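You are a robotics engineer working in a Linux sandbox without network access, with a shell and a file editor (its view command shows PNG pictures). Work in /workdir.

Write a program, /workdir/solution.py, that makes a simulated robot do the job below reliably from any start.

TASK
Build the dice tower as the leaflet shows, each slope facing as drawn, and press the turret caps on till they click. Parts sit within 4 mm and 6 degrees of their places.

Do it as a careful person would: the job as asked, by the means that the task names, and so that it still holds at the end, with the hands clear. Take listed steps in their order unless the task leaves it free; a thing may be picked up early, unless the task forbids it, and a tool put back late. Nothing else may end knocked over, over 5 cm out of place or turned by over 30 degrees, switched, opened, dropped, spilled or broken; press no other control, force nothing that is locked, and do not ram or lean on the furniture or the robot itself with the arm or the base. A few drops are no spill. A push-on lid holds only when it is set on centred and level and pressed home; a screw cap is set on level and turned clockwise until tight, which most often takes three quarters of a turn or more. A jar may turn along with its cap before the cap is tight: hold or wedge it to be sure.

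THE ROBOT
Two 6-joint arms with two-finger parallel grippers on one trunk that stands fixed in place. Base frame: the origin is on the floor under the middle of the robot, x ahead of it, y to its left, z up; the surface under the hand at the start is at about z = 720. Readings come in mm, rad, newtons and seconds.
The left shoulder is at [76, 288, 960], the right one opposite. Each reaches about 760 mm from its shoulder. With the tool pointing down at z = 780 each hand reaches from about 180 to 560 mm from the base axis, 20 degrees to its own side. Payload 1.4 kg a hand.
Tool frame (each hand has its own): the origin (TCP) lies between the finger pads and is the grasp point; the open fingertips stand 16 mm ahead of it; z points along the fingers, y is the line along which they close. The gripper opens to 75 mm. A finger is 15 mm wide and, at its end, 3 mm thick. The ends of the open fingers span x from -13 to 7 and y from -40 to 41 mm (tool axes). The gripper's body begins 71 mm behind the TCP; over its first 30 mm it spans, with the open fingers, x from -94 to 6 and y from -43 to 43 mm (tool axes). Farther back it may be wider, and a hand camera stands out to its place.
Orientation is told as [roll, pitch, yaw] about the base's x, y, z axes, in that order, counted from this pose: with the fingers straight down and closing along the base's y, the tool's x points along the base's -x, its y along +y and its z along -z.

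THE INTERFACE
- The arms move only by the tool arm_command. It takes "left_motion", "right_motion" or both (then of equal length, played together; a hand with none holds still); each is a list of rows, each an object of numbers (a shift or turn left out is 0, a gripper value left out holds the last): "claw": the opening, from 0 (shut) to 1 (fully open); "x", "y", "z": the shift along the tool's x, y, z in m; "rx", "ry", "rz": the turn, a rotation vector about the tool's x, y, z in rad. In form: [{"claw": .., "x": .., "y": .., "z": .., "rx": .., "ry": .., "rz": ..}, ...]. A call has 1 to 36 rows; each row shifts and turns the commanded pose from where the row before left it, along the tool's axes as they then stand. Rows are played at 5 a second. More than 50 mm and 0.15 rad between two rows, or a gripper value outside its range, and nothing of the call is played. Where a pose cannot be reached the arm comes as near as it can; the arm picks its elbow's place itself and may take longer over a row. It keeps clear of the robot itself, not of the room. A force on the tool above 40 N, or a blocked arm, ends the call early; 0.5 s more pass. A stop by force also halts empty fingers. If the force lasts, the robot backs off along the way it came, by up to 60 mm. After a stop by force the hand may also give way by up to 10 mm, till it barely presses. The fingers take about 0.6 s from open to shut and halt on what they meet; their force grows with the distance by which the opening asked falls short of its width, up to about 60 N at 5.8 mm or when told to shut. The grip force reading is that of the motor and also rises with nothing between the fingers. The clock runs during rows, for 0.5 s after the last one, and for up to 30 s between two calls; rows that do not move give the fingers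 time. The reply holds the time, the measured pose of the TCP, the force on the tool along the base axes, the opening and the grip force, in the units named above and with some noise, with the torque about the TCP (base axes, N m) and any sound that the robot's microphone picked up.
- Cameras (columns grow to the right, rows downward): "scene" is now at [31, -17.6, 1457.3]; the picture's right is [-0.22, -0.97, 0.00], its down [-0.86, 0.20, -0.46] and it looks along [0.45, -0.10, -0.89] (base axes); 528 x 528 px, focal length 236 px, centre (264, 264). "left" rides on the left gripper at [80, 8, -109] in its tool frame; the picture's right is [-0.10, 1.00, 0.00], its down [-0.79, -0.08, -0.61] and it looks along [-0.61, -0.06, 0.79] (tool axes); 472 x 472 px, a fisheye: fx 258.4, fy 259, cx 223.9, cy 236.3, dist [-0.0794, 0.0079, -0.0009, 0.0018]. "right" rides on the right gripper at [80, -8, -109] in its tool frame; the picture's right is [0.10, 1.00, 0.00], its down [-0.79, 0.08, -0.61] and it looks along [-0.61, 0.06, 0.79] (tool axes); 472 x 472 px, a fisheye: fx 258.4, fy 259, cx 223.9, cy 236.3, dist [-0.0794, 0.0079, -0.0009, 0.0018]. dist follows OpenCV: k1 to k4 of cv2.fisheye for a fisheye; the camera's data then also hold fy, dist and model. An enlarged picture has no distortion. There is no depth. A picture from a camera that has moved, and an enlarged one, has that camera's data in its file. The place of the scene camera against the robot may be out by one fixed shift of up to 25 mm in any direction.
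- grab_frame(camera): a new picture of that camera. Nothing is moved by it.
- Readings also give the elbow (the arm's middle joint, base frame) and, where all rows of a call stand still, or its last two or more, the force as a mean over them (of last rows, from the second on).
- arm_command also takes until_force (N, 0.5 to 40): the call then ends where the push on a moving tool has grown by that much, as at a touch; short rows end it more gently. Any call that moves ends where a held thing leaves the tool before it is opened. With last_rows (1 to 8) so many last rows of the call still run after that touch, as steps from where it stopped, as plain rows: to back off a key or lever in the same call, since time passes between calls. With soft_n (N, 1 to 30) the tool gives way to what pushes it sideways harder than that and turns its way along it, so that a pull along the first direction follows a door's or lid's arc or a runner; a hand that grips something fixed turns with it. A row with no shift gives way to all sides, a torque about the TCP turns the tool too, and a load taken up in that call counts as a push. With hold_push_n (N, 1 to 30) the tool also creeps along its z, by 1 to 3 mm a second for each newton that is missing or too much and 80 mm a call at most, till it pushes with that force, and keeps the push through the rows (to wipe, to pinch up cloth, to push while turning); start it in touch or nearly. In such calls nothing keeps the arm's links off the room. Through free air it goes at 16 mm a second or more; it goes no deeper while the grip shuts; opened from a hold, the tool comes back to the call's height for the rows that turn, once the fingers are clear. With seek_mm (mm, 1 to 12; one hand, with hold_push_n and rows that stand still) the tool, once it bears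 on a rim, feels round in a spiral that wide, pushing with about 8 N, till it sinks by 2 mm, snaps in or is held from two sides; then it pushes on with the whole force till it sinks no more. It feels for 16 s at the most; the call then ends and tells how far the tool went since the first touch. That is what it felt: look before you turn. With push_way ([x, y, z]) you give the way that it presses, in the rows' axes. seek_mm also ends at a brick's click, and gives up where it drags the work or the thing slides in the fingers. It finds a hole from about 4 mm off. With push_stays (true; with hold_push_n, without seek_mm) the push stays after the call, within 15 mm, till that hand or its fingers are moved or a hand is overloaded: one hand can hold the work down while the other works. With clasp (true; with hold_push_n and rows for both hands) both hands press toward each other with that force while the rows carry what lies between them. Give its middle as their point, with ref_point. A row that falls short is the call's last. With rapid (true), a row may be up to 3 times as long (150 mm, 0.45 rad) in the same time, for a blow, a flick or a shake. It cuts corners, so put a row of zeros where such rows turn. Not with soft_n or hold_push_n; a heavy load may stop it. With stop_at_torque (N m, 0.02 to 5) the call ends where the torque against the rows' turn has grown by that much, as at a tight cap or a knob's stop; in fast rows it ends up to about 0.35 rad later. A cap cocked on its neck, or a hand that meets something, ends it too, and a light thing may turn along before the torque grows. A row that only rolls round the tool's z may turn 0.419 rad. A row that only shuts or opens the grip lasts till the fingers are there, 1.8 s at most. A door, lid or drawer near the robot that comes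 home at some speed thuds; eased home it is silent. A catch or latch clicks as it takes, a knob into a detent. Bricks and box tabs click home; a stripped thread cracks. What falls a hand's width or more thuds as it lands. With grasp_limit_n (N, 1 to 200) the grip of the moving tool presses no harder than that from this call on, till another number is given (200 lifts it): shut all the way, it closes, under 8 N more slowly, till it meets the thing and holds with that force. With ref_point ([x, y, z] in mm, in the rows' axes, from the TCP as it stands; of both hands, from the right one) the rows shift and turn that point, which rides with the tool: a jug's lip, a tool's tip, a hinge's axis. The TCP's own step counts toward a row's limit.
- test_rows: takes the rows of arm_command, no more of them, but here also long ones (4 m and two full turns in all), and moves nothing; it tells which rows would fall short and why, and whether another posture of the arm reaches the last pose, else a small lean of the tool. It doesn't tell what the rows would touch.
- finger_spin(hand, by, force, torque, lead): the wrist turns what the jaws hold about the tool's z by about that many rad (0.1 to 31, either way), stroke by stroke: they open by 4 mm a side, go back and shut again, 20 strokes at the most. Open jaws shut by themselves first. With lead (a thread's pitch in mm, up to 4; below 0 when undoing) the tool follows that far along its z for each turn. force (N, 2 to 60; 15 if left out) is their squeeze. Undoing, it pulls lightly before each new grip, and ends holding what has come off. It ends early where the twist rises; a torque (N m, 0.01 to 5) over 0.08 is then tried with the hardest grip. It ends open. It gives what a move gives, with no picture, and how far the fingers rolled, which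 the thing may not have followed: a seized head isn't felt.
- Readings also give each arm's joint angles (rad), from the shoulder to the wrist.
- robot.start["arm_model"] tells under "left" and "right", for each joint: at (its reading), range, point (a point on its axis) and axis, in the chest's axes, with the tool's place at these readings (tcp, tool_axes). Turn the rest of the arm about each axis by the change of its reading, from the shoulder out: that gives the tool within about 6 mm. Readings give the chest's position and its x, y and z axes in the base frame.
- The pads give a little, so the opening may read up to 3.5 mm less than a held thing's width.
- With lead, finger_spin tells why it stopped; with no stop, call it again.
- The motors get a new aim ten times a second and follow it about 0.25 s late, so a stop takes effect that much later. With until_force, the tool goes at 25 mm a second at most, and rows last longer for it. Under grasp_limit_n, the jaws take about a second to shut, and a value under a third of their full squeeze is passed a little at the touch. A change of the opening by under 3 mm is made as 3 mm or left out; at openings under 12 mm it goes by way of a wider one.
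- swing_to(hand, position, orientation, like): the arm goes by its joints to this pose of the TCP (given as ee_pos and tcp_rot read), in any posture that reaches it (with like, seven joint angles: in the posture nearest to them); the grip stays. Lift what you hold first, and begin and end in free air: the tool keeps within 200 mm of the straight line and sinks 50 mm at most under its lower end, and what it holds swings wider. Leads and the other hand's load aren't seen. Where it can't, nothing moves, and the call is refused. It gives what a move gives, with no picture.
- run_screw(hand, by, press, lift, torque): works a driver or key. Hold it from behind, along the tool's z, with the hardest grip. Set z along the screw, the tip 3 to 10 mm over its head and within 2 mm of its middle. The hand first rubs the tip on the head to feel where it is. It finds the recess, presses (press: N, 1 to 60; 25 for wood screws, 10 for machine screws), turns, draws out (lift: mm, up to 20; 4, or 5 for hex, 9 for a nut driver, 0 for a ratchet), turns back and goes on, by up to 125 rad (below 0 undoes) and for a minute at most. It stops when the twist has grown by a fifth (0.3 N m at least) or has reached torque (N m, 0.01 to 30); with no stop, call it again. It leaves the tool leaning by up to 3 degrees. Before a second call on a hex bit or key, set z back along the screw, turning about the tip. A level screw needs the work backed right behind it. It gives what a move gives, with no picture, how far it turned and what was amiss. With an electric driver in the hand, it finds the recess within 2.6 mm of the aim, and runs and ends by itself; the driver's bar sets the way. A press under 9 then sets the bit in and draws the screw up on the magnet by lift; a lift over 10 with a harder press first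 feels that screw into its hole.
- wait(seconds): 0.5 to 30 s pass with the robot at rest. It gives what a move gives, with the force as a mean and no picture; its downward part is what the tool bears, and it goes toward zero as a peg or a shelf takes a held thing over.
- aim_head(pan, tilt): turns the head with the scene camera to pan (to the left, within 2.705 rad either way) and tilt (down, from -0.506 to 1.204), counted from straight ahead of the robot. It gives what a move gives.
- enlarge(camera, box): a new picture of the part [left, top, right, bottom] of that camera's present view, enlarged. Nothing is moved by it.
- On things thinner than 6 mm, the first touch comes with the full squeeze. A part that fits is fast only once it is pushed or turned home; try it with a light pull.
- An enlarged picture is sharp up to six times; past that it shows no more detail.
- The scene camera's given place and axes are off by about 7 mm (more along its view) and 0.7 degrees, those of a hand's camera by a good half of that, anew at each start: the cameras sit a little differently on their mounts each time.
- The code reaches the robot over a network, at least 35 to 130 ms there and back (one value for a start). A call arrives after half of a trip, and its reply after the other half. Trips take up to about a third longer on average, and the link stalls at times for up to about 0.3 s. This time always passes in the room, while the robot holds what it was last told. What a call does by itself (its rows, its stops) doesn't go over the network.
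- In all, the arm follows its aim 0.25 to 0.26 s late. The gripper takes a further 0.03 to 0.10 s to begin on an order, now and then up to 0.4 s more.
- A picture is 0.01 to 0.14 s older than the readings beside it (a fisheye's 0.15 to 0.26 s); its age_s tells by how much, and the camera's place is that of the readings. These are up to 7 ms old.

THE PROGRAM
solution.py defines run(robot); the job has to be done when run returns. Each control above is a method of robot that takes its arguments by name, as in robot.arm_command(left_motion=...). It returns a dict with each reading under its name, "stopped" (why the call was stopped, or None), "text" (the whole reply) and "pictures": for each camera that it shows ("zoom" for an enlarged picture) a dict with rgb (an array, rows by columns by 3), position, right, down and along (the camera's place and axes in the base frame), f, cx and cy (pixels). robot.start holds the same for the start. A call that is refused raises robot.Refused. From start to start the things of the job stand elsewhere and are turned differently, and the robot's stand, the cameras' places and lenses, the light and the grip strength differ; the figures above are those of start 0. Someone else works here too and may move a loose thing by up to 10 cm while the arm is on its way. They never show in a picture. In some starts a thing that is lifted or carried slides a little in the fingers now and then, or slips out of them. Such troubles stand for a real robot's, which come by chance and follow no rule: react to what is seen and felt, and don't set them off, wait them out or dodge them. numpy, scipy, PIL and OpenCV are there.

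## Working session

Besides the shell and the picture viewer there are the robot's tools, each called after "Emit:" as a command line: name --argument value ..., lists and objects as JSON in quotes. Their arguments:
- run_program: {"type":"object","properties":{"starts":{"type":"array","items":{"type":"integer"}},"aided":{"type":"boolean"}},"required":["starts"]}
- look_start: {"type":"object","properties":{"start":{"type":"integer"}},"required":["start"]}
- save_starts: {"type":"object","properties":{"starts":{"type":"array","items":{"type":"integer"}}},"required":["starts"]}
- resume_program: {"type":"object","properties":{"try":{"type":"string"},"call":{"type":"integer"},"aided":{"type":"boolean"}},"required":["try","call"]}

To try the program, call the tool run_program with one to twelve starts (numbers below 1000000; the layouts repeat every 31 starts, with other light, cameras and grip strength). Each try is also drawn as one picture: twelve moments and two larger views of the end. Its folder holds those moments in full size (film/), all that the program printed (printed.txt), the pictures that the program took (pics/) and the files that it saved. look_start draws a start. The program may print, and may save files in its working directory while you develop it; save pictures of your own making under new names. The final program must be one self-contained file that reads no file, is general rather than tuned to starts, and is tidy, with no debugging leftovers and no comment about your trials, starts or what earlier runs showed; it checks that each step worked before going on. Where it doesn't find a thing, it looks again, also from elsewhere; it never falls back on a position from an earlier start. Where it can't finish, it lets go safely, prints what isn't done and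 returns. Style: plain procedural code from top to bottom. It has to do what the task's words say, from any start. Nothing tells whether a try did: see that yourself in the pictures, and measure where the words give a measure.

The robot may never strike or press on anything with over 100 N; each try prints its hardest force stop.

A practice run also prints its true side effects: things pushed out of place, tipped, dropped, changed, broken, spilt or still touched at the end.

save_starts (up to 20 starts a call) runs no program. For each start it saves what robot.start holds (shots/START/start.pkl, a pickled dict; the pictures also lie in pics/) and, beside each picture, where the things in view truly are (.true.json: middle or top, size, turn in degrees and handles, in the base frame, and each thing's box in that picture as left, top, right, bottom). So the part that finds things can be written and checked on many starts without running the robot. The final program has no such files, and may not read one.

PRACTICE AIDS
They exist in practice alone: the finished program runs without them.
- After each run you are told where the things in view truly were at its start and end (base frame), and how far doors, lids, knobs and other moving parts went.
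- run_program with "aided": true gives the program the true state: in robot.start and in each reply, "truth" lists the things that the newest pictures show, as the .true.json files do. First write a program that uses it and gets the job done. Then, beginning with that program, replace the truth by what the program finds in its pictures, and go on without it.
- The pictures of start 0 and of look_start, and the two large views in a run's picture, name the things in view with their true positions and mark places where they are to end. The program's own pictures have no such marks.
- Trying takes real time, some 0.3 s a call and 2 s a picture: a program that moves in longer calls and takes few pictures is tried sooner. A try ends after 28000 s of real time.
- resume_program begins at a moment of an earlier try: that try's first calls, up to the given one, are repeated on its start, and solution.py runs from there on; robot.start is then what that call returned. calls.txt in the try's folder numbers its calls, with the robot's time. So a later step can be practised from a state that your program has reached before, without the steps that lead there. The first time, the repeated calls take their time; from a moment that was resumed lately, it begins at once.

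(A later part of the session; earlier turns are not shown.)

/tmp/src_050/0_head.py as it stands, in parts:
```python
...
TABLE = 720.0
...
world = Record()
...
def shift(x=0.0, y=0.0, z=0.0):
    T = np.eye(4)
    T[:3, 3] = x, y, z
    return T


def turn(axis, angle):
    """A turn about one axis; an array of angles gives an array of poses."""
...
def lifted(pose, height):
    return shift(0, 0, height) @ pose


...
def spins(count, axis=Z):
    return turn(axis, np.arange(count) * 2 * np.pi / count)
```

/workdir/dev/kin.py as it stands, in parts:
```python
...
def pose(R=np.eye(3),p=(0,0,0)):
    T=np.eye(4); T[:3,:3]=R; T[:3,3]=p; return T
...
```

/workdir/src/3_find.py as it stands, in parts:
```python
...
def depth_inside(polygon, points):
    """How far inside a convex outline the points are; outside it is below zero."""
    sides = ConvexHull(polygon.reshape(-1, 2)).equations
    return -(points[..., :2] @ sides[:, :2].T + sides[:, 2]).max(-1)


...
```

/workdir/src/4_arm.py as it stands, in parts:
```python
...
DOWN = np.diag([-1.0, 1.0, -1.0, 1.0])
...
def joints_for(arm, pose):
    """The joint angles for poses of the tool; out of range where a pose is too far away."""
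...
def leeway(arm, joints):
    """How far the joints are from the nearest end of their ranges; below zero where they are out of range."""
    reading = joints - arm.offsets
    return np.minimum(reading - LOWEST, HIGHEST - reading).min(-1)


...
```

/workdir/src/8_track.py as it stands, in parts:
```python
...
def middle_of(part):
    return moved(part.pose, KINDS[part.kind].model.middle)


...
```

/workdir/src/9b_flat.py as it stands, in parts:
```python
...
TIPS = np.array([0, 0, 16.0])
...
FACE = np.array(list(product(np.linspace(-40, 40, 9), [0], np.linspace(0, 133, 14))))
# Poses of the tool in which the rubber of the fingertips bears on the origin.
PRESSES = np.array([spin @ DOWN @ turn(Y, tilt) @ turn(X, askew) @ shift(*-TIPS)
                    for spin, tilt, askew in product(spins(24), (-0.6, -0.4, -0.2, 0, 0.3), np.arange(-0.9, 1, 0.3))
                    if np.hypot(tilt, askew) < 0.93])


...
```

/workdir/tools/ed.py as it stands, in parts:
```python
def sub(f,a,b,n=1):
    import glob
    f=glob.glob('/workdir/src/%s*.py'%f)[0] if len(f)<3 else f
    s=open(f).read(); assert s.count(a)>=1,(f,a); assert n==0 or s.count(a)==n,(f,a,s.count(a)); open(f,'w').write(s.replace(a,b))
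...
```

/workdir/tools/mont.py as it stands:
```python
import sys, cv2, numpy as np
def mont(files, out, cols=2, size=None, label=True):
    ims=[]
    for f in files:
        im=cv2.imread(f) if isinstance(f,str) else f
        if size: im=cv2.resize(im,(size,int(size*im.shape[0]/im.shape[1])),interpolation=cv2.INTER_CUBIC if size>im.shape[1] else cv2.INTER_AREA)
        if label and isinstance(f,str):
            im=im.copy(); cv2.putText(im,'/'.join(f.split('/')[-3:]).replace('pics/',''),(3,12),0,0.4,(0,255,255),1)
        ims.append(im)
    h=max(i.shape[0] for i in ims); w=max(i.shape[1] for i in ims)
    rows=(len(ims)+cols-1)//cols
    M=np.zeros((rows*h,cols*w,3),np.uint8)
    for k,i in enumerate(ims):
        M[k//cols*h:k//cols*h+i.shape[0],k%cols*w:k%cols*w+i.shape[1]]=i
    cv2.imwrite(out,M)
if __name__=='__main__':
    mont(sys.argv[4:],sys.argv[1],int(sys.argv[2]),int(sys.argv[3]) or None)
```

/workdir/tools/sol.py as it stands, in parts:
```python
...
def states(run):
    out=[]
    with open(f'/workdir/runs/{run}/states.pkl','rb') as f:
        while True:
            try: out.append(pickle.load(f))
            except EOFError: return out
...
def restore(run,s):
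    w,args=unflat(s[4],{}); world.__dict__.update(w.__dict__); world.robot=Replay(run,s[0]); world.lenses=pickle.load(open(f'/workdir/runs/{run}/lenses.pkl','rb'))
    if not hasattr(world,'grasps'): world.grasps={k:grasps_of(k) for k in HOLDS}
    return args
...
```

Emit:
run_program --starts '[1,2,4,5,8,9,12,14,17,20,23,27]' --aided true

```text
start 1: the program ran to its end; ended at 1360 s after 347 calls; force stops 0; side effects: none; picture: runs/051_start1/film.png
truly, at the start (base frame, mm): dice tower base middle [590.0, -96.0, 792.0], turned -87.0 degrees; dice ramp middle [419.0, -78.0, 742.0], turned 4.0 degrees; dice chute middle [575.0, 413.0, 742.0], turned 43.0 degrees; dice chute middle [344.0, -202.0, 742.0], turned 55.0 degrees; corner post middle [366.0, -332.0, 813.0], turned -100.0 degrees; corner post middle [356.0, -386.0, 813.0], turned -100.0 degrees; corner post middle [346.0, -440.0, 813.0], turned -100.0 degrees; corner post middle [337.0, -495.0, 813.0], turned -100.0 degrees; wall panel middle [543.0, -364.0, 794.0], turned -10.0 degrees; wall panel middle [524.0, -472.0, 794.0], turned -10.0 degrees; gate panel middle [514.0, -526.0, 794.0], turned -10.0 degrees; window panel middle [533.0, -418.0, 794.0], turned -10.0 degrees; tower crown middle [585.0, 124.0, 741.0], turned -104.0 degrees; end fence middle [423.0, -383.0, 745.0], turned -100.0 degrees; turret cap middle [313.0, 14.0, 731.0], turned -174.0 degrees; turret cap middle [420.0, 189.0, 739.0], turned 144.0 degrees
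truly, at the end (base frame, mm): dice tower base middle [435.0, -63.0, 792.0], turned -13.0 degrees; dice ramp middle [463.0, 263.0, 750.0], turned -27.0 degrees; dice chute middle [575.0, 413.0, 742.0], turned 43.0 degrees; dice chute middle [344.0, -202.0, 742.0], turned 55.0 degrees; corner post middle [429.0, -15.0, 813.0], turned -13.0 degrees; corner post middle [356.0, -386.0, 813.0], turned -100.0 degrees; corner post middle [346.0, -440.0, 813.0], turned -100.0 degrees; corner post middle [337.0, -495.0, 813.0], turned -100.0 degrees; wall panel middle [543.0, -364.0, 794.0], turned -10.0 degrees; wall panel middle [524.0, -472.0, 794.0], turned -10.0 degrees; gate panel middle [732.0, -111.0, 787.0], turned -97.0 degrees; window panel middle [533.0, -418.0, 794.0], turned -10.0 degrees; tower crown middle [585.0, 124.0, 741.0], turned -104.0 degrees; end fence middle [423.0, -383.0, 745.0], turned -100.0 degrees; turret cap middle [421.0, -222.0, 728.0], turned 102.0 degrees; turret cap middle [421.0, 192.0, 739.0], turned 54.0 degrees
kind gate
HELD WELL at 354.0
Trying again: the right arm did not get there (forced).
HELD WELL at 505.8
Trying again: the right arm did not get there (forced).
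HELD WELL at 649.3
Trying again: the right arm did not get there (forced).
calls 347 sim 1359.9 real 4226 cpu 726

start 2: the program ran to its end; ended at 1262 s after 443 calls; force stops 0; side effects: none; picture: runs/051_start2/film.png
truly, at the start (base frame, mm): dice tower base middle [570.0, -188.0, 792.0], turned -91.0 degrees; dice ramp middle [373.0, -188.0, 742.0], turned -155.0 degrees; dice chute middle [710.0, 233.0, 742.0], turned -23.0 degrees; dice chute middle [351.0, 109.0, 750.0], turned -91.0 degrees; corner post middle [347.0, -408.0, 813.0], turned -87.0 degrees; corner post middle [350.0, -463.0, 813.0], turned -87.0 degrees; corner post middle [352.0, -518.0, 813.0], turned -87.0 degrees; corner post middle [355.0, -573.0, 813.0], turned -87.0 degrees; wall panel middle [527.0, -400.0, 794.0], turned 3.0 degrees; wall panel middle [532.0, -509.0, 794.0], turned 3.0 degrees; gate panel middle [535.0, -564.0, 794.0], turned 3.0 degrees; window panel middle [530.0, -455.0, 794.0], turned 3.0 degrees; tower crown middle [489.0, 51.0, 741.0], turned -91.0 degrees; end fence middle [414.0, -445.0, 745.0], turned -87.0 degrees; turret cap middle [275.0, 36.0, 735.0], turned -168.0 degrees; turret cap middle [457.0, 149.0, 743.0], turned -91.0 degrees
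truly, at the end (base frame, mm): dice tower base middle [446.0, -127.0, 792.0], turned -14.0 degrees; dice ramp middle [412.0, -304.0, 742.0], turned -84.0 degrees; dice chute middle [710.0, 233.0, 742.0], turned -23.0 degrees; dice chute middle [351.0, 109.0, 750.0], turned -91.0 degrees; corner post middle [441.0, -79.0, 813.0], turned -103.0 degrees; corner post middle [350.0, -463.0, 813.0], turned -87.0 degrees; corner post middle [352.0, -518.0, 813.0], turned -87.0 degrees; corner post middle [355.0, -573.0, 813.0], turned -87.0 degrees; wall panel middle [527.0, -394.0, 794.0], turned 3.0 degrees; wall panel middle [532.0, -509.0, 794.0], turned 3.0 degrees; gate panel middle [535.0, -564.0, 794.0], turned 3.0 degrees; window panel middle [690.0, -544.0, 722.0], turned 112.0 degrees; tower crown middle [489.0, 51.0, 741.0], turned -91.0 degrees; end fence middle [414.0, -445.0, 745.0], turned -87.0 degrees; turret cap middle [275.0, 36.0, 735.0], turned -168.0 degrees; turret cap middle [457.0, 149.0, 743.0], turned -91.0 degrees
kind window
HELD WELL at 304.9
Trying again: the right arm did not get there (forced).
Trying again: no way to take the window.
Trying again: no way to take the window.
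Trying again: no way to take the window.
Trying again: no way to take the window.
Trying again: no way to take the window.
Trying again: no way to take the window.
Trying again: no way to take the window.
calls 443 sim 1261.2 real 5483 cpu 1406

start 4: the program ran to its end; ended at 1261 s after 451 calls; force stops 0; side effects: none; picture: runs/051_start4/film.png
truly, at the start (base frame, mm): dice tower base middle [434.0, -51.0, 792.0], turned -158.0 degrees; dice ramp middle [248.0, 14.0, 742.0], turned 90.0 degrees; dice chute middle [236.0, 390.0, 750.0], turned 147.0 degrees; dice chute middle [536.0, 117.0, 742.0], turned -56.0 degrees; corner post middle [254.0, -259.0, 813.0], turned -93.0 degrees; corner post middle [251.0, -314.0, 813.0], turned -93.0 degrees; corner post middle [248.0, -369.0, 813.0], turned -93.0 degrees; corner post middle [245.0, -424.0, 813.0], turned -93.0 degrees; wall panel middle [434.0, -270.0, 794.0], turned -3.0 degrees; wall panel middle [427.0, -379.0, 794.0], turned -3.0 degrees; gate panel middle [424.0, -434.0, 794.0], turned -3.0 degrees; window panel middle [431.0, -325.0, 794.0], turned -3.0 degrees; tower crown middle [288.0, 184.0, 741.0], turned -83.0 degrees; end fence middle [317.0, -303.0, 745.0], turned -93.0 degrees; turret cap middle [434.0, 109.0, 731.0], turned 99.0 degrees; turret cap middle [364.0, 324.0, 743.0], turned -93.0 degrees
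truly, at the end (base frame, mm): dice tower base middle [437.0, -113.0, 792.0], turned -15.0 degrees; dice ramp middle [248.0, 14.0, 742.0], turned 90.0 degrees; dice chute middle [236.0, 390.0, 750.0], turned 147.0 degrees; dice chute middle [536.0, 117.0, 742.0], turned -56.0 degrees; corner post middle [432.0, -65.0, 813.0], turned 166.0 degrees; corner post middle [251.0, -314.0, 813.0], turned -93.0 degrees; corner post middle [248.0, -369.0, 813.0], turned -93.0 degrees; corner post middle [245.0, -424.0, 813.0], turned -93.0 degrees; wall panel middle [434.0, -270.0, 794.0], turned -3.0 degrees; wall panel middle [427.0, -376.0, 794.0], turned -3.0 degrees; gate panel middle [777.0, -273.0, 722.0], turned -19.0 degrees; window panel middle [431.0, -325.0, 794.0], turned -3.0 degrees; tower crown middle [288.0, 184.0, 741.0], turned -83.0 degrees; end fence middle [317.0, -303.0, 745.0], turned -93.0 degrees; turret cap middle [434.0, 109.0, 731.0], turned 99.0 degrees; turret cap middle [364.0, 324.0, 743.0], turned -93.0 degrees
kind gate
Trying again: the right arm did not get there (stopped in row 10 (right hand): the held thing left the tool; the commanded pose is now the measured one).
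HELD WELL at 419.1
Trying again: the right arm did not get there (forced).
calls 451 sim 1261.1 real 3452 cpu 517

start 5: the program ran to its end; ended at 1289 s after 476 calls; force stops 0; side effects: none; picture: runs/051_start5/film.png
truly, at the start (base frame, mm): dice tower base middle [589.0, -4.0, 792.0], turned 72.0 degrees; dice ramp middle [362.0, 478.0, 742.0], turned -176.0 degrees; dice chute middle [360.0, 305.0, 750.0], turned 169.0 degrees; dice chute middle [392.0, 69.0, 742.0], turned -22.0 degrees; corner post middle [343.0, -240.0, 813.0], turned -91.0 degrees; corner post middle [342.0, -295.0, 813.0], turned -91.0 degrees; corner post middle [341.0, -350.0, 813.0], turned -91.0 degrees; corner post middle [339.0, -405.0, 813.0], turned -91.0 degrees; wall panel middle [523.0, -244.0, 794.0], turned -1.0 degrees; wall panel middle [521.0, -354.0, 794.0], turned -1.0 degrees; gate panel middle [519.0, -409.0, 794.0], turned -1.0 degrees; window panel middle [522.0, -299.0, 794.0], turned -1.0 degrees; tower crown middle [553.0, 291.0, 741.0], turned 82.0 degrees; end fence middle [407.0, -281.0, 745.0], turned -91.0 degrees; turret cap middle [742.0, 326.0, 731.0], turned 0.0 degrees; turret cap middle [430.0, 350.0, 739.0], turned -30.0 degrees
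truly, at the end (base frame, mm): dice tower base middle [424.0, -82.0, 792.0], turned -13.0 degrees; dice ramp middle [362.0, 478.0, 742.0], turned -176.0 degrees; dice chute middle [360.0, 305.0, 750.0], turned 169.0 degrees; dice chute middle [391.0, 68.0, 742.0], turned -22.0 degrees; corner post middle [505.0, 513.0, 729.0], turned 145.0 degrees; corner post middle [418.0, -35.0, 813.0], turned -13.0 degrees; corner post middle [341.0, -350.0, 813.0], turned -91.0 degrees; corner post middle [339.0, -405.0, 813.0], turned -91.0 degrees; wall panel middle [523.0, -244.0, 794.0], turned -1.0 degrees; wall panel middle [521.0, -354.0, 794.0], turned -1.0 degrees; gate panel middle [743.0, -361.0, 722.0], turned 117.0 degrees; window panel middle [522.0, -299.0, 794.0], turned -1.0 degrees; tower crown middle [553.0, 291.0, 741.0], turned 82.0 degrees; end fence middle [407.0, -281.0, 745.0], turned -91.0 degrees; turret cap middle [742.0, 326.0, 731.0], turned 0.0 degrees; turret cap middle [432.0, 352.0, 739.0], turned 60.0 degrees
kind gate
HELD WELL at 399.3
Trying again: the right arm did not get there (forced).
calls 476 sim 1288.9 real 2695 cpu 338

start 8: the program ran to its end; ended at 1263 s after 471 calls; force stops 0; side effects: none; picture: runs/051_start8/film.png
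truly, at the start (base frame, mm): dice tower base middle [566.0, -147.0, 792.0], turned -89.0 degrees; dice ramp middle [375.0, -163.0, 742.0], turned -20.0 degrees; dice chute middle [444.0, 433.0, 742.0], turned -159.0 degrees; dice chute middle [349.0, 145.0, 750.0], turned -75.0 degrees; corner post middle [351.0, -342.0, 813.0], turned -91.0 degrees; corner post middle [351.0, -397.0, 813.0], turned -91.0 degrees; corner post middle [350.0, -452.0, 813.0], turned -91.0 degrees; corner post middle [349.0, -507.0, 813.0], turned -91.0 degrees; wall panel middle [531.0, -345.0, 794.0], turned -1.0 degrees; wall panel middle [530.0, -454.0, 794.0], turned -1.0 degrees; gate panel middle [529.0, -509.0, 794.0], turned -1.0 degrees; window panel middle [531.0, -400.0, 794.0], turned -1.0 degrees; tower crown middle [636.0, 64.0, 738.0], turned -179.0 degrees; end fence middle [416.0, -383.0, 745.0], turned -91.0 degrees; turret cap middle [337.0, -7.0, 731.0], turned -164.0 degrees; turret cap middle [505.0, 188.0, 739.0], turned 13.0 degrees
truly, at the end (base frame, mm): dice tower base middle [437.0, -164.0, 792.0], turned -12.0 degrees; dice ramp middle [448.0, 272.0, 750.0], turned 1.0 degrees; dice chute middle [444.0, 433.0, 742.0], turned -159.0 degrees; dice chute middle [349.0, 145.0, 750.0], turned -75.0 degrees; corner post middle [430.0, -116.0, 813.0], turned -102.0 degrees; corner post middle [351.0, -397.0, 813.0], turned -91.0 degrees; corner post middle [350.0, -452.0, 813.0], turned -91.0 degrees; corner post middle [349.0, -507.0, 813.0], turned -91.0 degrees; wall panel middle [531.0, -345.0, 794.0], turned -1.0 degrees; wall panel middle [530.0, -454.0, 794.0], turned -1.0 degrees; gate panel middle [726.0, -653.0, 722.0], turned 55.0 degrees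; window panel middle [530.0, -399.0, 794.0], turned -1.0 degrees; tower crown middle [636.0, 64.0, 738.0], turned -179.0 degrees; end fence middle [416.0, -383.0, 745.0], turned -91.0 degrees; turret cap middle [337.0, -7.0, 731.0], turned -164.0 degrees; turret cap middle [506.0, 185.0, 739.0], turned -76.0 degrees
kind gate
HELD WELL at 287.6
Trying again: the right arm did not get there (forced).
Trying again: no way to take the gate.
Trying again: no way to take the gate.
Trying again: no way to take the gate.
Trying again: no way to take the gate.
Trying again: no way to take the gate.
Trying again: no way to take the gate.
Trying again: no way to take the gate.
Trying again: no way to take the gate.
Trying again: no way to take the gate.
Trying again: no way to take the gate.
Trying again: no way to take the gate.
Trying again: no way to take the gate.
Trying again: no way to take the gate.
Trying again: no way to take the gate.
Trying again: no way to take the gate.
Trying again: no way to take the gate.
Trying again: no way to take the gate.
Trying again: no way to take the gate.
Trying again: no way to take the gate.
Trying again: no way to take the gate.
Trying again: no way to take the gate.
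Trying again: no way to take the gate.
Trying again: no way to take the gate.
persist: no progress
Trying again: no way to take the gate.
Trying again: no way to take the gate.
Trying again: no way to take the gate.
Trying again: no way to take the gate.
Trying again: no way to take the gate.
Trying again: no way to take the gate.
Trying again: no way to take the gate.
Trying again: no way to take the gate.
Trying again: no way to take the gate.
Trying again: no way to take the gate.
Trying again: no way to take the gate.
Trying again: no way to take the gate.
calls 471 sim 1262.6 real 3753 cpu 587

start 9: the program ran to its end; ended at 1374 s after 288 calls; force stops 0; side effects: none; picture: runs/051_start9/film.png
truly, at the start (base frame, mm): dice tower base middle [539.0, 28.0, 792.0], turned 168.0 degrees; dice ramp middle [580.0, 504.0, 742.0], turned -74.0 degrees; dice chute middle [336.0, 35.0, 742.0], turned 39.0 degrees; dice chute middle [315.0, 375.0, 750.0], turned -140.0 degrees; corner post middle [337.0, -236.0, 813.0], turned -85.0 degrees; corner post middle [342.0, -290.0, 813.0], turned -85.0 degrees; corner post middle [347.0, -345.0, 813.0], turned -85.0 degrees; corner post middle [352.0, -400.0, 813.0], turned -85.0 degrees; wall panel middle [516.0, -219.0, 794.0], turned 5.0 degrees; wall panel middle [526.0, -329.0, 794.0], turned 5.0 degrees; gate panel middle [531.0, -384.0, 794.0], turned 5.0 degrees; window panel middle [521.0, -274.0, 794.0], turned 5.0 degrees; tower crown middle [510.0, 240.0, 741.0], turned -90.0 degrees; end fence middle [405.0, -270.0, 745.0], turned -85.0 degrees; turret cap middle [386.0, 187.0, 739.0], turned 87.0 degrees; turret cap middle [427.0, 343.0, 739.0], turned 97.0 degrees
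truly, at the end (base frame, mm): dice tower base middle [439.0, -67.0, 792.0], turned -10.0 degrees; dice ramp middle [580.0, 504.0, 742.0], turned -74.0 degrees; dice chute middle [380.0, 477.0, 742.0], turned -25.0 degrees; dice chute middle [315.0, 375.0, 750.0], turned -140.0 degrees; corner post middle [431.0, -20.0, 814.0], turned -11.0 degrees; corner post middle [342.0, -290.0, 813.0], turned -85.0 degrees; corner post middle [347.0, -345.0, 813.0], turned -85.0 degrees; corner post middle [352.0, -400.0, 813.0], turned -85.0 degrees; wall panel middle [516.0, -214.0, 794.0], turned 5.0 degrees; wall panel middle [526.0, -329.0, 794.0], turned 5.0 degrees; gate panel middle [531.0, -384.0, 794.0], turned 5.0 degrees; window panel middle [527.0, -221.0, 794.0], turned -175.0 degrees; tower crown middle [510.0, 240.0, 741.0], turned -90.0 degrees; end fence middle [405.0, -269.0, 745.0], turned -85.0 degrees; turret cap middle [386.0, 187.0, 739.0], turned 87.0 degrees; turret cap middle [427.0, 343.0, 739.0], turned 97.0 degrees
kind window
HELD WELL at 368.3
Trying again: the right arm did not get there (forced).
calls 288 sim 1373.8 real 6945 cpu 2739

start 12: the program ran to its end; ended at 1276 s after 428 calls; force stops 0; side effects: none; picture: runs/051_start12/film.png
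truly, at the start (base frame, mm): dice tower base middle [482.0, 22.0, 792.0], turned -86.0 degrees; dice ramp middle [504.0, 401.0, 749.0], turned 112.0 degrees; dice chute middle [294.0, 312.0, 750.0], turned -108.0 degrees; dice chute middle [254.0, 93.0, 742.0], turned 26.0 degrees; corner post middle [253.0, -251.0, 813.0], turned -93.0 degrees; corner post middle [250.0, -306.0, 813.0], turned -93.0 degrees; corner post middle [248.0, -361.0, 813.0], turned -95.0 degrees; corner post middle [244.0, -416.0, 813.0], turned -93.0 degrees; wall panel middle [433.0, -261.0, 794.0], turned -3.0 degrees; wall panel middle [427.0, -371.0, 794.0], turned -3.0 degrees; gate panel middle [424.0, -426.0, 794.0], turned -3.0 degrees; window panel middle [430.0, -316.0, 794.0], turned -3.0 degrees; tower crown middle [292.0, -50.0, 733.0], turned -59.0 degrees; end fence middle [316.0, -295.0, 745.0], turned -93.0 degrees; turret cap middle [274.0, 497.0, 731.0], turned 162.0 degrees; turret cap middle [383.0, 302.0, 739.0], turned 77.0 degrees
truly, at the end (base frame, mm): dice tower base middle [430.0, -85.0, 792.0], turned -13.0 degrees; dice ramp middle [504.0, 401.0, 749.0], turned 112.0 degrees; dice chute middle [294.0, 312.0, 750.0], turned -108.0 degrees; dice chute middle [254.0, 93.0, 742.0], turned 26.0 degrees; corner post middle [424.0, -38.0, 813.0], turned -103.0 degrees; corner post middle [250.0, -306.0, 813.0], turned -93.0 degrees; corner post middle [248.0, -361.0, 813.0], turned -95.0 degrees; corner post middle [244.0, -416.0, 813.0], turned -93.0 degrees; wall panel middle [545.0, -91.0, 743.0], turned 75.0 degrees; wall panel middle [376.0, -611.0, 722.0], turned 58.0 degrees; gate panel middle [424.0, -426.0, 794.0], turned -3.0 degrees; window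 panel middle [430.0, -316.0, 794.0], turned -3.0 degrees; tower crown middle [590.0, 262.0, 733.0], turned -151.0 degrees; end fence middle [316.0, -295.0, 745.0], turned -93.0 degrees; turret cap middle [274.0, 497.0, 731.0], turned 162.0 degrees; turret cap middle [383.0, 302.0, 739.0], turned 77.0 degrees
Trying again: the sightings of the base do not agree.
Trying again: the left hand's camera does not find the base.
kind wall
HELD WELL at 514.1
Trying again: the right arm did not get there (forced).
Trying again: the right arm did not get there (stopped in row 36 (right hand): the held thing left the tool; the commanded pose is now the measured one).
HELD WELL at 699.4
Trying again: the right arm did not get there (forced).
HELD WELL at 819.7
Trying again: the right arm did not get there (forced).
calls 428 sim 1275.9 real 4942 cpu 1023

start 14: the program ran to its end; ended at 1292 s after 484 calls; force stops 1, the hardest at 40 N; side effects: none; picture: runs/051_start14/film.png
truly, at the start (base frame, mm): dice tower base middle [556.0, -45.0, 792.0], turned 42.0 degrees; dice ramp middle [348.0, -78.0, 742.0], turned 44.0 degrees; dice chute middle [630.0, 309.0, 747.0], turned -104.0 degrees; dice chute middle [338.0, 158.0, 750.0], turned 3.0 degrees; corner post middle [379.0, -274.0, 813.0], turned -102.0 degrees; corner post middle [367.0, -327.0, 813.0], turned -102.0 degrees; corner post middle [355.0, -381.0, 813.0], turned -102.0 degrees; corner post middle [343.0, -435.0, 813.0], turned -102.0 degrees; wall panel middle [555.0, -313.0, 794.0], turned -12.0 degrees; wall panel middle [531.0, -420.0, 794.0], turned -12.0 degrees; gate panel middle [519.0, -474.0, 794.0], turned -12.0 degrees; window panel middle [543.0, -366.0,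 794.0], turned -12.0 degrees; tower crown middle [522.0, 198.0, 741.0], turned -90.0 degrees; end fence middle [434.0, -327.0, 745.0], turned -102.0 degrees; turret cap middle [296.0, 255.0, 731.0], turned 137.0 degrees; turret cap middle [461.0, 301.0, 739.0], turned 107.0 degrees
truly, at the end (base frame, mm): dice tower base middle [456.0, -96.0, 792.0], turned -12.0 degrees; dice ramp middle [411.0, 423.0, 742.0], turned 99.0 degrees; dice chute middle [631.0, 309.0, 747.0], turned -106.0 degrees; dice chute middle [338.0, 158.0, 750.0], turned 3.0 degrees; corner post middle [448.0, -49.0, 813.0], turned -12.0 degrees; corner post middle [367.0, -327.0, 813.0], turned -102.0 degrees; corner post middle [355.0, -381.0, 813.0], turned -102.0 degrees; corner post middle [343.0, -435.0, 813.0], turned -102.0 degrees; wall panel middle [554.0, -313.0, 794.0], turned -12.0 degrees; wall panel middle [531.0, -420.0, 794.0], turned -12.0 degrees; gate panel middle [713.0, 193.0, 722.0], turned -86.0 degrees; window panel middle [543.0, -366.0, 794.0], turned -12.0 degrees; tower crown middle [522.0, 198.0, 741.0], turned -90.0 degrees; end fence middle [434.0, -327.0, 745.0], turned -102.0 degrees; turret cap middle [296.0, 255.0, 731.0], turned 137.0 degrees; turret cap middle [464.0, 302.0, 739.0], turned 27.0 degrees
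kind gate
HELD WELL at 316.2
Trying again: the right arm did not get there (forced).
HELD WELL at 569.3
Trying again: the right arm did not get there (forced).
HELD WELL at 694.2
Trying again: the right arm did not get there (forced).
Trying again: the left arm did not get there (stopped in row 11 (left hand): the force on the tool passed its limit at 40 N (the readings are from after the stop); the commanded pose is now the measured one).
calls 484 sim 1291.5 real 3239 cpu 434

start 17: the program ran to its end; ended at 997 s after 312 calls; force stops 0; side effects: tower window is still touched; picture: runs/051_start17/film.png
truly, at the start (base frame, mm): dice tower base middle [624.0, -120.0, 792.0], turned -123.0 degrees; dice ramp middle [373.0, -197.0, 742.0], turned 5.0 degrees; dice chute middle [460.0, 280.0, 750.0], turned 23.0 degrees; dice chute middle [539.0, 388.0, 742.0], turned -18.0 degrees; corner post middle [396.0, -343.0, 813.0], turned -88.0 degrees; corner post middle [398.0, -398.0, 813.0], turned -88.0 degrees; corner post middle [400.0, -453.0, 813.0], turned -88.0 degrees; corner post middle [402.0, -508.0, 813.0], turned -88.0 degrees; wall panel middle [576.0, -336.0, 794.0], turned 2.0 degrees; wall panel middle [580.0, -446.0, 794.0], turned 2.0 degrees; gate panel middle [582.0, -501.0, 794.0], turned 2.0 degrees; window panel middle [578.0, -391.0, 794.0], turned 2.0 degrees; tower crown middle [614.0, 121.0, 741.0], turned 83.0 degrees; end fence middle [463.0, -381.0, 745.0], turned -88.0 degrees; turret cap middle [746.0, 429.0, 731.0], turned -31.0 degrees; turret cap middle [525.0, 237.0, 743.0], turned -90.0 degrees
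truly, at the end (base frame, mm): dice tower base middle [483.0, -68.0, 792.0], turned -20.0 degrees; dice ramp middle [373.0, -197.0, 742.0], turned 5.0 degrees; dice chute middle [460.0, 280.0, 750.0], turned 23.0 degrees; dice chute middle [539.0, 388.0, 742.0], turned -18.0 degrees; corner post middle [482.0, -20.0, 813.0], turned -21.0 degrees; corner post middle [398.0, -398.0, 813.0], turned -88.0 degrees; corner post middle [400.0, -453.0, 813.0], turned -88.0 degrees; corner post middle [402.0, -508.0, 813.0], turned -88.0 degrees; wall panel middle [575.0, -341.0, 794.0], turned 2.0 degrees; wall panel middle [580.0, -441.0, 794.0], turned 2.0 degrees; gate panel middle [586.0, -501.0, 794.0], turned 3.0 degrees; window panel middle [492.0, -441.0, 823.0], turned -176.0 degrees; tower crown middle [614.0, 121.0, 741.0], turned 83.0 degrees; end fence middle [463.0, -381.0, 745.0], turned -88.0 degrees; turret cap middle [746.0, 429.0, 731.0], turned -31.0 degrees; turret cap middle [525.0, 237.0, 743.0], turned -90.0 degrees
kind window
HELD WELL at 286.4
Trying again: the right arm did not get there (forced).
HELD WELL at 429.6
Trying again: the right arm did not get there (forced).
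HELD WELL at 996.9
calls 312 sim 996.9 real 5271 cpu 1297

start 20: the program ran to its end; ended at 1253 s after 498 calls; force stops 0; side effects: none; picture: runs/051_start20/film.png
truly, at the start (base frame, mm): dice tower base middle [517.0, -134.0, 792.0], turned -101.0 degrees; dice ramp middle [368.0, -107.0, 742.0], turned 19.0 degrees; dice chute middle [412.0, 389.0, 742.0], turned 131.0 degrees; dice chute middle [262.0, 134.0, 747.0], turned -120.0 degrees; corner post middle [340.0, -341.0, 813.0], turned -110.0 degrees; corner post middle [321.0, -393.0, 813.0], turned -110.0 degrees; corner post middle [302.0, -444.0, 813.0], turned -110.0 degrees; corner post middle [283.0, -496.0, 813.0], turned -110.0 degrees; wall panel middle [509.0, -404.0, 794.0], turned -20.0 degrees; wall panel middle [471.0, -507.0, 794.0], turned -20.0 degrees; gate panel middle [451.0, -558.0, 794.0], turned -20.0 degrees; window panel middle [490.0, -455.0, 794.0], turned -20.0 degrees; tower crown middle [485.0, 126.0, 741.0], turned -13.0 degrees; end fence middle [387.0, -401.0, 745.0], turned -110.0 degrees; turret cap middle [273.0, 392.0, 731.0], turned 124.0 degrees; turret cap middle [443.0, 228.0, 743.0], turned -92.0 degrees
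truly, at the end (base frame, mm): dice tower base middle [423.0, -85.0, 792.0], turned -13.0 degrees; dice ramp middle [361.0, 215.0, 750.0], turned -94.0 degrees; dice chute middle [412.0, 389.0, 742.0], turned 131.0 degrees; dice chute middle [262.0, 134.0, 747.0], turned -120.0 degrees; corner post middle [417.0, -37.0, 813.0], turned -13.0 degrees; corner post middle [321.0, -393.0, 813.0], turned -110.0 degrees; corner post middle [302.0, -444.0, 813.0], turned -110.0 degrees; corner post middle [283.0, -496.0, 813.0], turned -110.0 degrees; wall panel middle [509.0, -404.0, 794.0], turned -20.0 degrees; wall panel middle [472.0, -502.0, 794.0], turned -20.0 degrees; gate panel middle [534.0, -680.0, 722.0], turned 168.0 degrees; window panel middle [490.0, -455.0, 794.0], turned -20.0 degrees; tower crown middle [485.0, 126.0, 741.0], turned -13.0 degrees; end fence middle [387.0, -401.0, 745.0], turned -110.0 degrees; turret cap middle [273.0, 392.0, 731.0], turned 124.0 degrees; turret cap middle [443.0, 228.0, 743.0], turned -92.0 degrees
kind gate
HELD WELL at 348.9
Trying again: the right arm did not get there (forced).
Trying again: no way to take the gate.
Trying again: no way to take the gate.
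Trying again: no way to take the gate.
Trying again: no way to take the gate.
Trying again: no way to take the gate.
Trying again: no way to take the gate.
Trying again: no way to take the gate.
Trying again: no way to take the gate.
Trying again: no way to take the gate.
Trying again: no way to take the gate.
Trying again: no way to take the gate.
Trying again: no way to take the gate.
Trying again: no way to take the gate.
calls 498 sim 1253.0 real 3286 cpu 471

start 23: the program ran to its end; ended at 1272 s after 410 calls; force stops 0; side effects: none; picture: runs/051_start23/film.png
truly, at the start (base frame, mm): dice tower base middle [546.0, -73.0, 792.0], turned -171.0 degrees; dice ramp middle [323.0, 356.0, 750.0], turned 134.0 degrees; dice chute middle [329.0, 36.0, 742.0], turned 163.0 degrees; dice chute middle [335.0, -122.0, 742.0], turned -155.0 degrees; corner post middle [340.0, -311.0, 813.0], turned -87.0 degrees; corner post middle [343.0, -366.0, 813.0], turned -87.0 degrees; corner post middle [346.0, -421.0, 813.0], turned -87.0 degrees; corner post middle [349.0, -476.0, 813.0], turned -87.0 degrees; wall panel middle [519.0, -301.0, 794.0], turned 3.0 degrees; wall panel middle [526.0, -411.0, 794.0], turned 3.0 degrees; gate panel middle [529.0, -466.0, 794.0], turned 3.0 degrees; window panel middle [523.0, -356.0, 794.0], turned 3.0 degrees; tower crown middle [504.0, 130.0, 741.0], turned -116.0 degrees; end fence middle [407.0, -347.0, 745.0], turned -87.0 degrees; turret cap middle [753.0, 403.0, 731.0], turned 89.0 degrees; turret cap middle [444.0, 277.0, 743.0], turned -87.0 degrees
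truly, at the end (base frame, mm): dice tower base middle [438.0, -132.0, 792.0], turned -14.0 degrees; dice ramp middle [323.0, 356.0, 750.0], turned 134.0 degrees; dice chute middle [329.0, 36.0, 742.0], turned 163.0 degrees; dice chute middle [423.0, 408.0, 742.0], turned -82.0 degrees; corner post middle [432.0, -84.0, 813.0], turned -104.0 degrees; corner post middle [342.0, -366.0, 813.0], turned -87.0 degrees; corner post middle [345.0, -421.0, 813.0], turned -87.0 degrees; corner post middle [348.0, -476.0, 813.0], turned -87.0 degrees; wall panel middle [355.0, 217.0, 730.0], turned -106.0 degrees; wall panel middle [649.0, -550.0, 722.0], turned -100.0 degrees; gate panel middle [528.0, -466.0, 794.0], turned 3.0 degrees; window panel middle [522.0, -356.0, 794.0], turned 3.0 degrees; tower crown middle [504.0, 130.0, 741.0], turned -116.0 degrees; end fence middle [407.0, -347.0, 745.0], turned -87.0 degrees; turret cap middle [444.0, 277.0, 743.0], turned -87.0 degrees; turret cap middle [295.0, 164.0, 739.0], turned 178.0 degrees
kind wall
HELD WELL at 355.4
Trying again: the right arm did not get there (forced).
HELD WELL at 453.8
Trying again: the right arm did not get there (forced).
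Trying again: the fingers have missed the wall.
calls 410 sim 1272.2 real 4671 cpu 876

start 27: the program ran to its end; ended at 1304 s after 416 calls; force stops 0; side effects: none; picture: runs/051_start27/film.png
truly, at the start (base frame, mm): dice tower base middle [531.0, 21.0, 792.0], turned -89.0 degrees; dice ramp middle [342.0, 489.0, 742.0], turned 99.0 degrees; dice chute middle [339.0, 181.0, 750.0], turned 156.0 degrees; dice chute middle [554.0, 228.0, 747.0], turned 83.0 degrees; corner post middle [311.0, -239.0, 813.0], turned -100.0 degrees; corner post middle [301.0, -293.0, 813.0], turned -100.0 degrees; corner post middle [292.0, -347.0, 813.0], turned -100.0 degrees; corner post middle [283.0, -402.0, 813.0], turned -100.0 degrees; wall panel middle [488.0, -269.0, 794.0], turned -10.0 degrees; wall panel middle [470.0, -377.0, 794.0], turned -10.0 degrees; gate panel middle [461.0, -431.0, 794.0], turned -10.0 degrees; window panel middle [479.0, -323.0, 794.0], turned -10.0 degrees; tower crown middle [580.0, 353.0, 738.0], turned 173.0 degrees; end fence middle [368.0, -289.0, 745.0], turned -100.0 degrees; turret cap middle [398.0, 21.0, 731.0], turned -85.0 degrees; turret cap middle [364.0, 330.0, 739.0], turned 68.0 degrees
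truly, at the end (base frame, mm): dice tower base middle [431.0, -119.0, 792.0], turned -12.0 degrees; dice ramp middle [342.0, 489.0, 742.0], turned 99.0 degrees; dice chute middle [339.0, 181.0, 750.0], turned 156.0 degrees; dice chute middle [554.0, 228.0, 747.0], turned 83.0 degrees; corner post middle [423.0, -72.0, 813.0], turned 169.0 degrees; corner post middle [301.0, -293.0, 813.0], turned -100.0 degrees; corner post middle [292.0, -347.0, 813.0], turned -100.0 degrees; corner post middle [283.0, -402.0, 813.0], turned -100.0 degrees; wall panel middle [742.0, -453.0, 722.0], turned 97.0 degrees; wall panel middle [363.0, 35.0, 722.0], turned -62.0 degrees; gate panel middle [461.0, -431.0, 794.0], turned -10.0 degrees; window panel middle [479.0, -323.0, 794.0], turned -10.0 degrees; tower crown middle [580.0, 353.0, 738.0], turned 173.0 degrees; end fence middle [368.0, -289.0, 745.0], turned -100.0 degrees; turret cap middle [420.0, -26.0, 731.0], turned 133.0 degrees; turret cap middle [364.0, 330.0, 739.0], turned 68.0 degrees
kind wall
HELD WELL at 286.0
Trying again: the right arm did not get there (forced).
HELD WELL at 345.3
Trying again: the right arm did not get there (forced).
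HELD WELL at 864.1
Trying again: the left arm did not get there (forced).
Trying again: the wall is not where it was.
Trying again: the wall is not where it was.
calls 416 sim 1304.0 real 4745 cpu 931
```

```bash
cd /workdir/tools && cat > dr.py <<'E'
from sol import *
for r in sys.argv[1:]:
    S=states(r); out=[]
    for i,s in enumerate(S):
        if s[2]!='drag': continue
        part,arm,start,way=restore(r,s); m=middle_of(part); h=np.degrees(np.arctan2(part.pose[1,2],part.pose[0,2])); k=world.things.index(part); inw=depth_inside(world.table,m)
        nx=[x for x in S[i+1:] if x[2]=='do_step']
        if not nx: break
        restore(r,nx[0]); got=middle_of(world.things[k])-m if k<len(world.things) else np.zeros(3)
        out.append('%d%s(%d,%d|%d h%d) w(%d,%d) g(%d,%d) t%d/%d'%(s[0],arm.name[0],m[0],m[1],inw,h,way[0],way[1],got[0],got[1],np.degrees(np.arcsin(start[2,0])),np.degrees(np.arcsin(abs(start[2,1])))))
    print('==',r,'rack',world.boards[0].round().tolist()); print('; '.join(out[:15]),len(out))
E
(python3 dr.py 051_start2 051_start4 051_start5 051_start8 051_start12 > /tmp/a.txt 2>&1 &); python3 dr.py 051_start14 051_start20 051_start23 051_start27 051_start17; sleep 2; cat /tmp/a.txt
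```

```text
== 051_start14 rack [[280.0, -467.0], [334.0, -233.0], [553.0, -530.0], [607.0, -296.0]]
174r(662,-551|148 h-8) w(-164,-100) g(-152,-94) t-34/0; 186r(510,-645|54 h-7) w(-252,-14) g(-244,-15) t-22/0; 306l(643,-10|254 h11) w(38,106) g(32,98) t-34/14; 319l(676,88|221 h10) w(9,47) g(10,46) t-34/0; 331l(686,135|211 h9) w(11,64) g(11,64) t-34/0; 344l(697,200|200 h9) w(48,79) g(0,-1) t-34/27; 357l(697,199|200 h8) w(52,96) g(1,-1) t-34/27; 370l(698,197|199 h7) w(51,98) g(1,-2) t-34/27; 383l(700,195|197 h6) w(49,100) g(0,-1) t-34/27; 396l(701,193|196 h6) w(48,102) g(0,-1) t-34/27; 409l(701,192|196 h5) w(44,103) g(0,-2) t-34/27; 422l(700,190|197 h4) w(45,101) g(42,105) t-34/27; 452l(702,186|195 h4) w(43,105) g(2,-1) t-34/27 13
== 051_start20 rack [[231.0, -517.0], [314.0, -292.0], [494.0, -614.0], [577.0, -388.0]]
175r(654,-470|229 h78) w(-128,-217) g(-125,-203) t-22/15; 188r(529,-674|25 h78) w(-3,-13) g(0,-11) t-34/0; 199r(528,-685|14 h78) w(-2,-2) g(0,0) t-34/0; 210r(528,-685|14 h78) w(-2,-2) g(0,0) t-34/0; 221r(528,-684|15 h77) w(-2,-3) g(0,0) t-34/0; 232r(528,-685|14 h77) w(-2,-2) g(0,0) t-34/0; 258r(529,-682|17 h78) w(-3,-5) g(-1,-2) t-34/0; 269r(528,-685|14 h78) w(-2,-2) g(0,0) t-34/0; 280r(528,-684|15 h78) w(-2,-3) g(0,0) t-34/0; 291r(528,-684|15 h78) w(-2,-3) g(0,0) t-34/0; 326r(528,-683|16 h78) w(-2,-4) g(0,-1) t-34/0; 351r(528,-682|17 h78) w(-2,-5) g(-1,-2) t-34/0; 376r(528,-682|17 h78) w(-2,-5) g(-1,-3) t-34/0; 462r(528,-682|17 h78) w(-2,-5) g(0,0) t-34/0 14
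== 051_start23 rack [[327.0, -508.0], [308.0, -268.0], [606.0, -485.0], [587.0, -246.0]]
223l(646,0|251 h-165) w(19,171) g(21,147) t-34/0; 236l(667,148|230 h175) w(-25,279) g(-25,268) t-34/0; 249r(696,-338|201 h9) w(-2,-177) g(-2,-185) t-34/27; 279r(698,-331|199 h10) w(-4,-124) g(-5,-113) t-34/14; 291r(692,-444|205 h9) w(1,-51) g(2,-50) t0/34; 303r(695,-494|202 h9) w(-261,-157) g(-43,-24) t-34/0; 317r(651,-519|180 h3) w(-117,-120) g(20,8) t-34/0; 323r(675,-509|190 h3) w(10,-10) g(8,-8) t-34/0; 334r(684,-518|181 h3) w(-290,-133) g(-42,-28) t-34/0; 348l(642,417|143 h176) w(-200,122) g(-192,118) t-34/0 10
== 051_start27 rack [[243.0, -433.0], [286.0, -197.0], [518.0, -483.0], [561.0, -247.0]]
176r(711,-285|186 h-19) w(62,-10) g(64,-16) t-34/27; 191r(709,-291|188 h161) w(24,7) g(20,4) t-34/0; 203r(684,-335|213 h5) w(-94,-204) g(-85,-187) t-34/14; 216r(730,-287|167 h158) w(-32,-132) g(-40,-101) t-34/14; 227r(689,-389|208 h1) w(56,-82) g(54,-77) t-22/31; 239r(599,-523|176 h2) w(-369,-136) g(-352,-135) t-34/0; 340r(746,-463|151 h5) w(-416,-188) g(-151,918) t-34/27; 374r(753,-458|144 h-173) w(-383,-193) g(-298,20) t-34/27 8
== 051_start17 rack [[360.0, -549.0], [352.0, -309.0], [639.0, -540.0], [632.0, -300.0]]
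256r(465,-543|156 h73) w(36,-88) g(38,-85) t-22/0; 269r(503,-629|70 h74) w(-181,-30) g(-183,-30) t-22/0 2
== 051_start2 rack [[322.0, -612.0], [307.0, -373.0], [601.0, -594.0], [586.0, -355.0]]
179r(758,-405|139 h-150) w(-20,-18) g(-4,-5) t-34/27; 191r(754,-411|143 h-150) w(-36,-36) g(5,-1) t-34/27; 204r(759,-412|138 h-151) w(-37,-35) g(-37,-35) t-22/31; 216r(721,-448|176 h-151) w(-31,-59) g(45,-169) t-34/27; 242r(722,-443|175 h-150) w(-44,47) g(-45,43) t17/32; 255r(677,-399|220 h-150) w(12,-128) g(13,-134) t-34/27; 281r(676,-399|221 h29) w(13,-108) g(3,-99) t17/32; 293r(680,-498|201 h25) w(9,-21) g(12,-3) t-34/14; 299r(693,-501|198 h25) w(-3,-30) g(0,-2) t-34/27; 310r(693,-504|195 h26) w(-3,-27) g(-2,-28) t-22/31; 333r(693,-531|168 h24) w(0,-48) g(116,-136) t-34/27; 356r(692,-529|170 h24) w(1,-50) g(118,-113) t-34/27; 379r(697,-544|155 h23) w(-3,-15) g(-5,2) t0/51; 391r(692,-541|158 h22) w(1,-22) g(-2,-16) t-34/27; 412r(692,-540|159 h23) w(1,-23) g(-9,-14) t-34/27 15
== 051_start4 rack [[221.0, -454.0], [227.0, -214.0], [501.0, -461.0], [507.0, -221.0]]
213r(555,-347|342 h75) w(98,47) g(100,46) t-34/0; 225r(655,-301|242 h75) w(102,21) g(100,15) t-22/31; 236r(755,-285|142 h75) w(46,45) g(46,54) t-11/50; 250r(763,-276|134 h75) w(38,36) g(5,5) t0/51; 261r(769,-271|128 h75) w(32,31) g(3,1) t0/51; 272r(772,-269|125 h74) w(33,33) g(3,3) t0/51; 283r(776,-266|121 h75) w(29,26) g(3,3) t0/51; 294r(779,-262|118 h74) w(26,26) g(2,1) t0/51; 305r(782,-261|115 h74) w(23,25) g(2,3) t0/51; 316r(784,-257|113 h74) w(21,21) g(2,3) t0/51; 327r(787,-253|110 h74) w(14,17) g(4,4) t0/51; 338r(791,-249|106 h73) w(10,13) g(0,0) t0/51; 349r(792,-248|105 h73) w(13,12) g(1,0) t0/51; 360r(793,-248|104 h73) w(12,12) g(1,1) t0/51; 371r(794,-246|103 h72) w(11,10) g(0,0) t0/51 20
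== 051_start5 rack [[298.0, -440.0], [302.0, -200.0], [578.0, -445.0], [582.0, -205.0]]
202r(741,-355|156 h27) w(-167,-196) g(17,4) t-34/27; 216r(758,-351|139 h-145) w(-204,-204) g(-15,-6) t-34/14; 222r(744,-357|153 h27) w(-170,-198) g(-2,0) t-34/27; 236r(741,-357|156 h27) w(-167,-194) g(-1,0) t-34/27; 251r(740,-358|157 h27) w(-166,-193) g(2,0) t-34/27; 265r(742,-357|155 h27) w(-168,-198) g(0,0) t-34/27; 279r(742,-357|155 h27) w(-168,-198) g(-1,-1) t-34/27; 293r(741,-359|156 h27) w(-167,-192) g(-1,0) t-34/27; 307r(740,-359|157 h27) w(-166,-196) g(3,2) t-34/27; 321r(743,-357|154 h27) w(-169,-198) g(3,4) t-34/27; 335r(746,-352|151 h27) w(-172,-199) g(-7,-7) t-34/27; 349r(738,-359|159 h28) w(-164,-192) g(3,2) t-34/27; 364r(742,-356|155 h27) w(-168,-199) g(0,0) t-34/27; 378r(741,-357|156 h27) w(-167,-198) g(0,-2) t-34/27; 392r(740,-359|157 h27) w(-166,-196) g(0,1) t-34/27 19
== 051_start8 rack [[298.0, -440.0], [302.0, -200.0], [578.0, -445.0], [582.0, -205.0]]
 0
== 051_start12 rack [[202.0, -453.0], [212.0, -214.0], [482.0, -465.0], [492.0, -225.0]]
335r(543,-474|225 h-31) w(14,-17) g(9,-9) t-22/0; 349r(551,-96|346 h-17) w(-13,-11) g(-5,0) t-11/0; 362r(553,-484|215 h-31) w(-7,-47) g(-5,-39) t-22/0; 376r(545,-95|352 h-13) w(-3,-4) g(-2,0) t-11/0; 387r(543,-94|354 h-13) w(-9,-9) g(4,-4) t-22/0; 400r(547,-523|176 h-32) w(-181,-96) g(-174,-92) t-22/0 6
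```

```bash
cd /workdir/tools && grep -n "gate" ../src/1_parts.py | head; grep -n "def panel_model" -A14 ../src/1_parts.py; python3 - <<'E'
from ed import *
sub('9b','''# Poses of the tool in which the rubber of the fingertips bears on the origin.
PRESSES = np.array([spin @ DOWN @ turn(Y, tilt) @ turn(X, askew) @ shift(*-TIPS)
                    for spin, tilt, askew in product(spins(24), (-0.6, -0.4, -0.2, 0, 0.3), np.arange(-0.9, 1, 0.3))
                    if np.hypot(tilt, askew) < 0.93])
''','''# Poses of the tool in which the rubber of the fingertips bears on the origin. Fingers that lean farther slip.
PRESSES = np.array([spin @ DOWN @ turn(Y, tilt) @ turn(X, askew) @ shift(*-TIPS) for spin, tilt, askew in product(
    spins(24), (-0.72, -0.6, -0.4, -0.2, 0, 0.3), (0, 0.3, -0.3, 0.6, -0.6, 0.75, -0.75, 0.85, -0.85))
    if np.cos(askew) - 0.8 * abs(np.sin(askew)) > 0.85 * abs(np.tan(tilt))])
''')
E
cat > rch.py <<'E'
from sol import *
r='051_start5'; s=[s for s in states(r) if s[2]=='drag'][0]; part,arm,start,way=restore(r,s)
print(len(PRESSES)//24)
for d in range(600,700,10):
    T=shift(*(arm.root[:2,3]+(d,0)),TABLE+4)@PRESSES
    ok=(leeway(arm,joints_for(arm,T))>0.04)&(leeway(arm,joints_for(arm,lifted(T,50)))>0.04)
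    print(d,sorted({(int(np.degrees(np.arcsin(t[2,0]))),int(np.degrees(np.arcsin(abs(t[2,1]))))) for t in T[ok]}))
E
python3 rch.py; grep -l "sightings of the base\|does not find the base" ../runs/0[34]*/printed.txt ../runs/05*/printed.txt | xargs grep -c "sightings of the base\|does not find the base\|where they were"
```

```text
184:    gate=kind_of(plate_model("red", 40, 4, 133, notch=(23, 40)), "red", 2, [FLAT], [OVER]),
189:PANELS = ("wall", "window", "gate")
224:         step_of("gate", shift(45, 0, 23) @ CROSSWISE, [156, 135], 40, 0.6, CORNERS[::2]),
30
600 [(-41, 0), (-34, 0), (-34, 14), (-22, 15), (-22, 31), (-11, 16), (-11, 33), (-11, 41), (0, 17), (0, 34), (0, 42), (0, 48), (17, 16), (17, 32)]
610 [(-41, 0), (-34, 0), (-34, 14), (-22, 15), (-22, 31), (-11, 33), (-11, 41), (0, 17), (0, 34), (0, 42), (0, 48), (17, 16), (17, 32)]
620 [(-41, 0), (-34, 0), (-34, 14), (-22, 15), (-22, 31), (-11, 33), (-11, 41), (0, 34), (0, 42), (0, 48), (17, 16), (17, 32)]
630 [(-41, 0), (-34, 0), (-34, 14), (-22, 31), (-11, 33), (-11, 41), (0, 34), (0, 42), (0, 48), (17, 32)]
640 [(-41, 0), (-34, 14), (-22, 31), (-11, 33), (-11, 41), (0, 34), (0, 42), (0, 48), (17, 32)]
650 [(-41, 0), (-34, 14), (-22, 31), (-11, 33), (-11, 41), (0, 34), (0, 42), (0, 48), (17, 32)]
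660 [(-41, 0), (-22, 31), (-11, 33), (-11, 41), (0, 34), (0, 42), (0, 48), (17, 32)]
670 [(-22, 31), (-11, 33), (-11, 41), (0, 34), (0, 42), (0, 48), (17, 32)]
680 [(-22, 31), (-11, 41), (0, 34), (0, 42), (0, 48), (17, 32)]
690 [(-11, 41), (0, 42), (0, 48), (17, 32)]
../runs/045_start21/printed.txt:2
../runs/050_start109/printed.txt:1
../runs/051_start12/printed.txt:2
```

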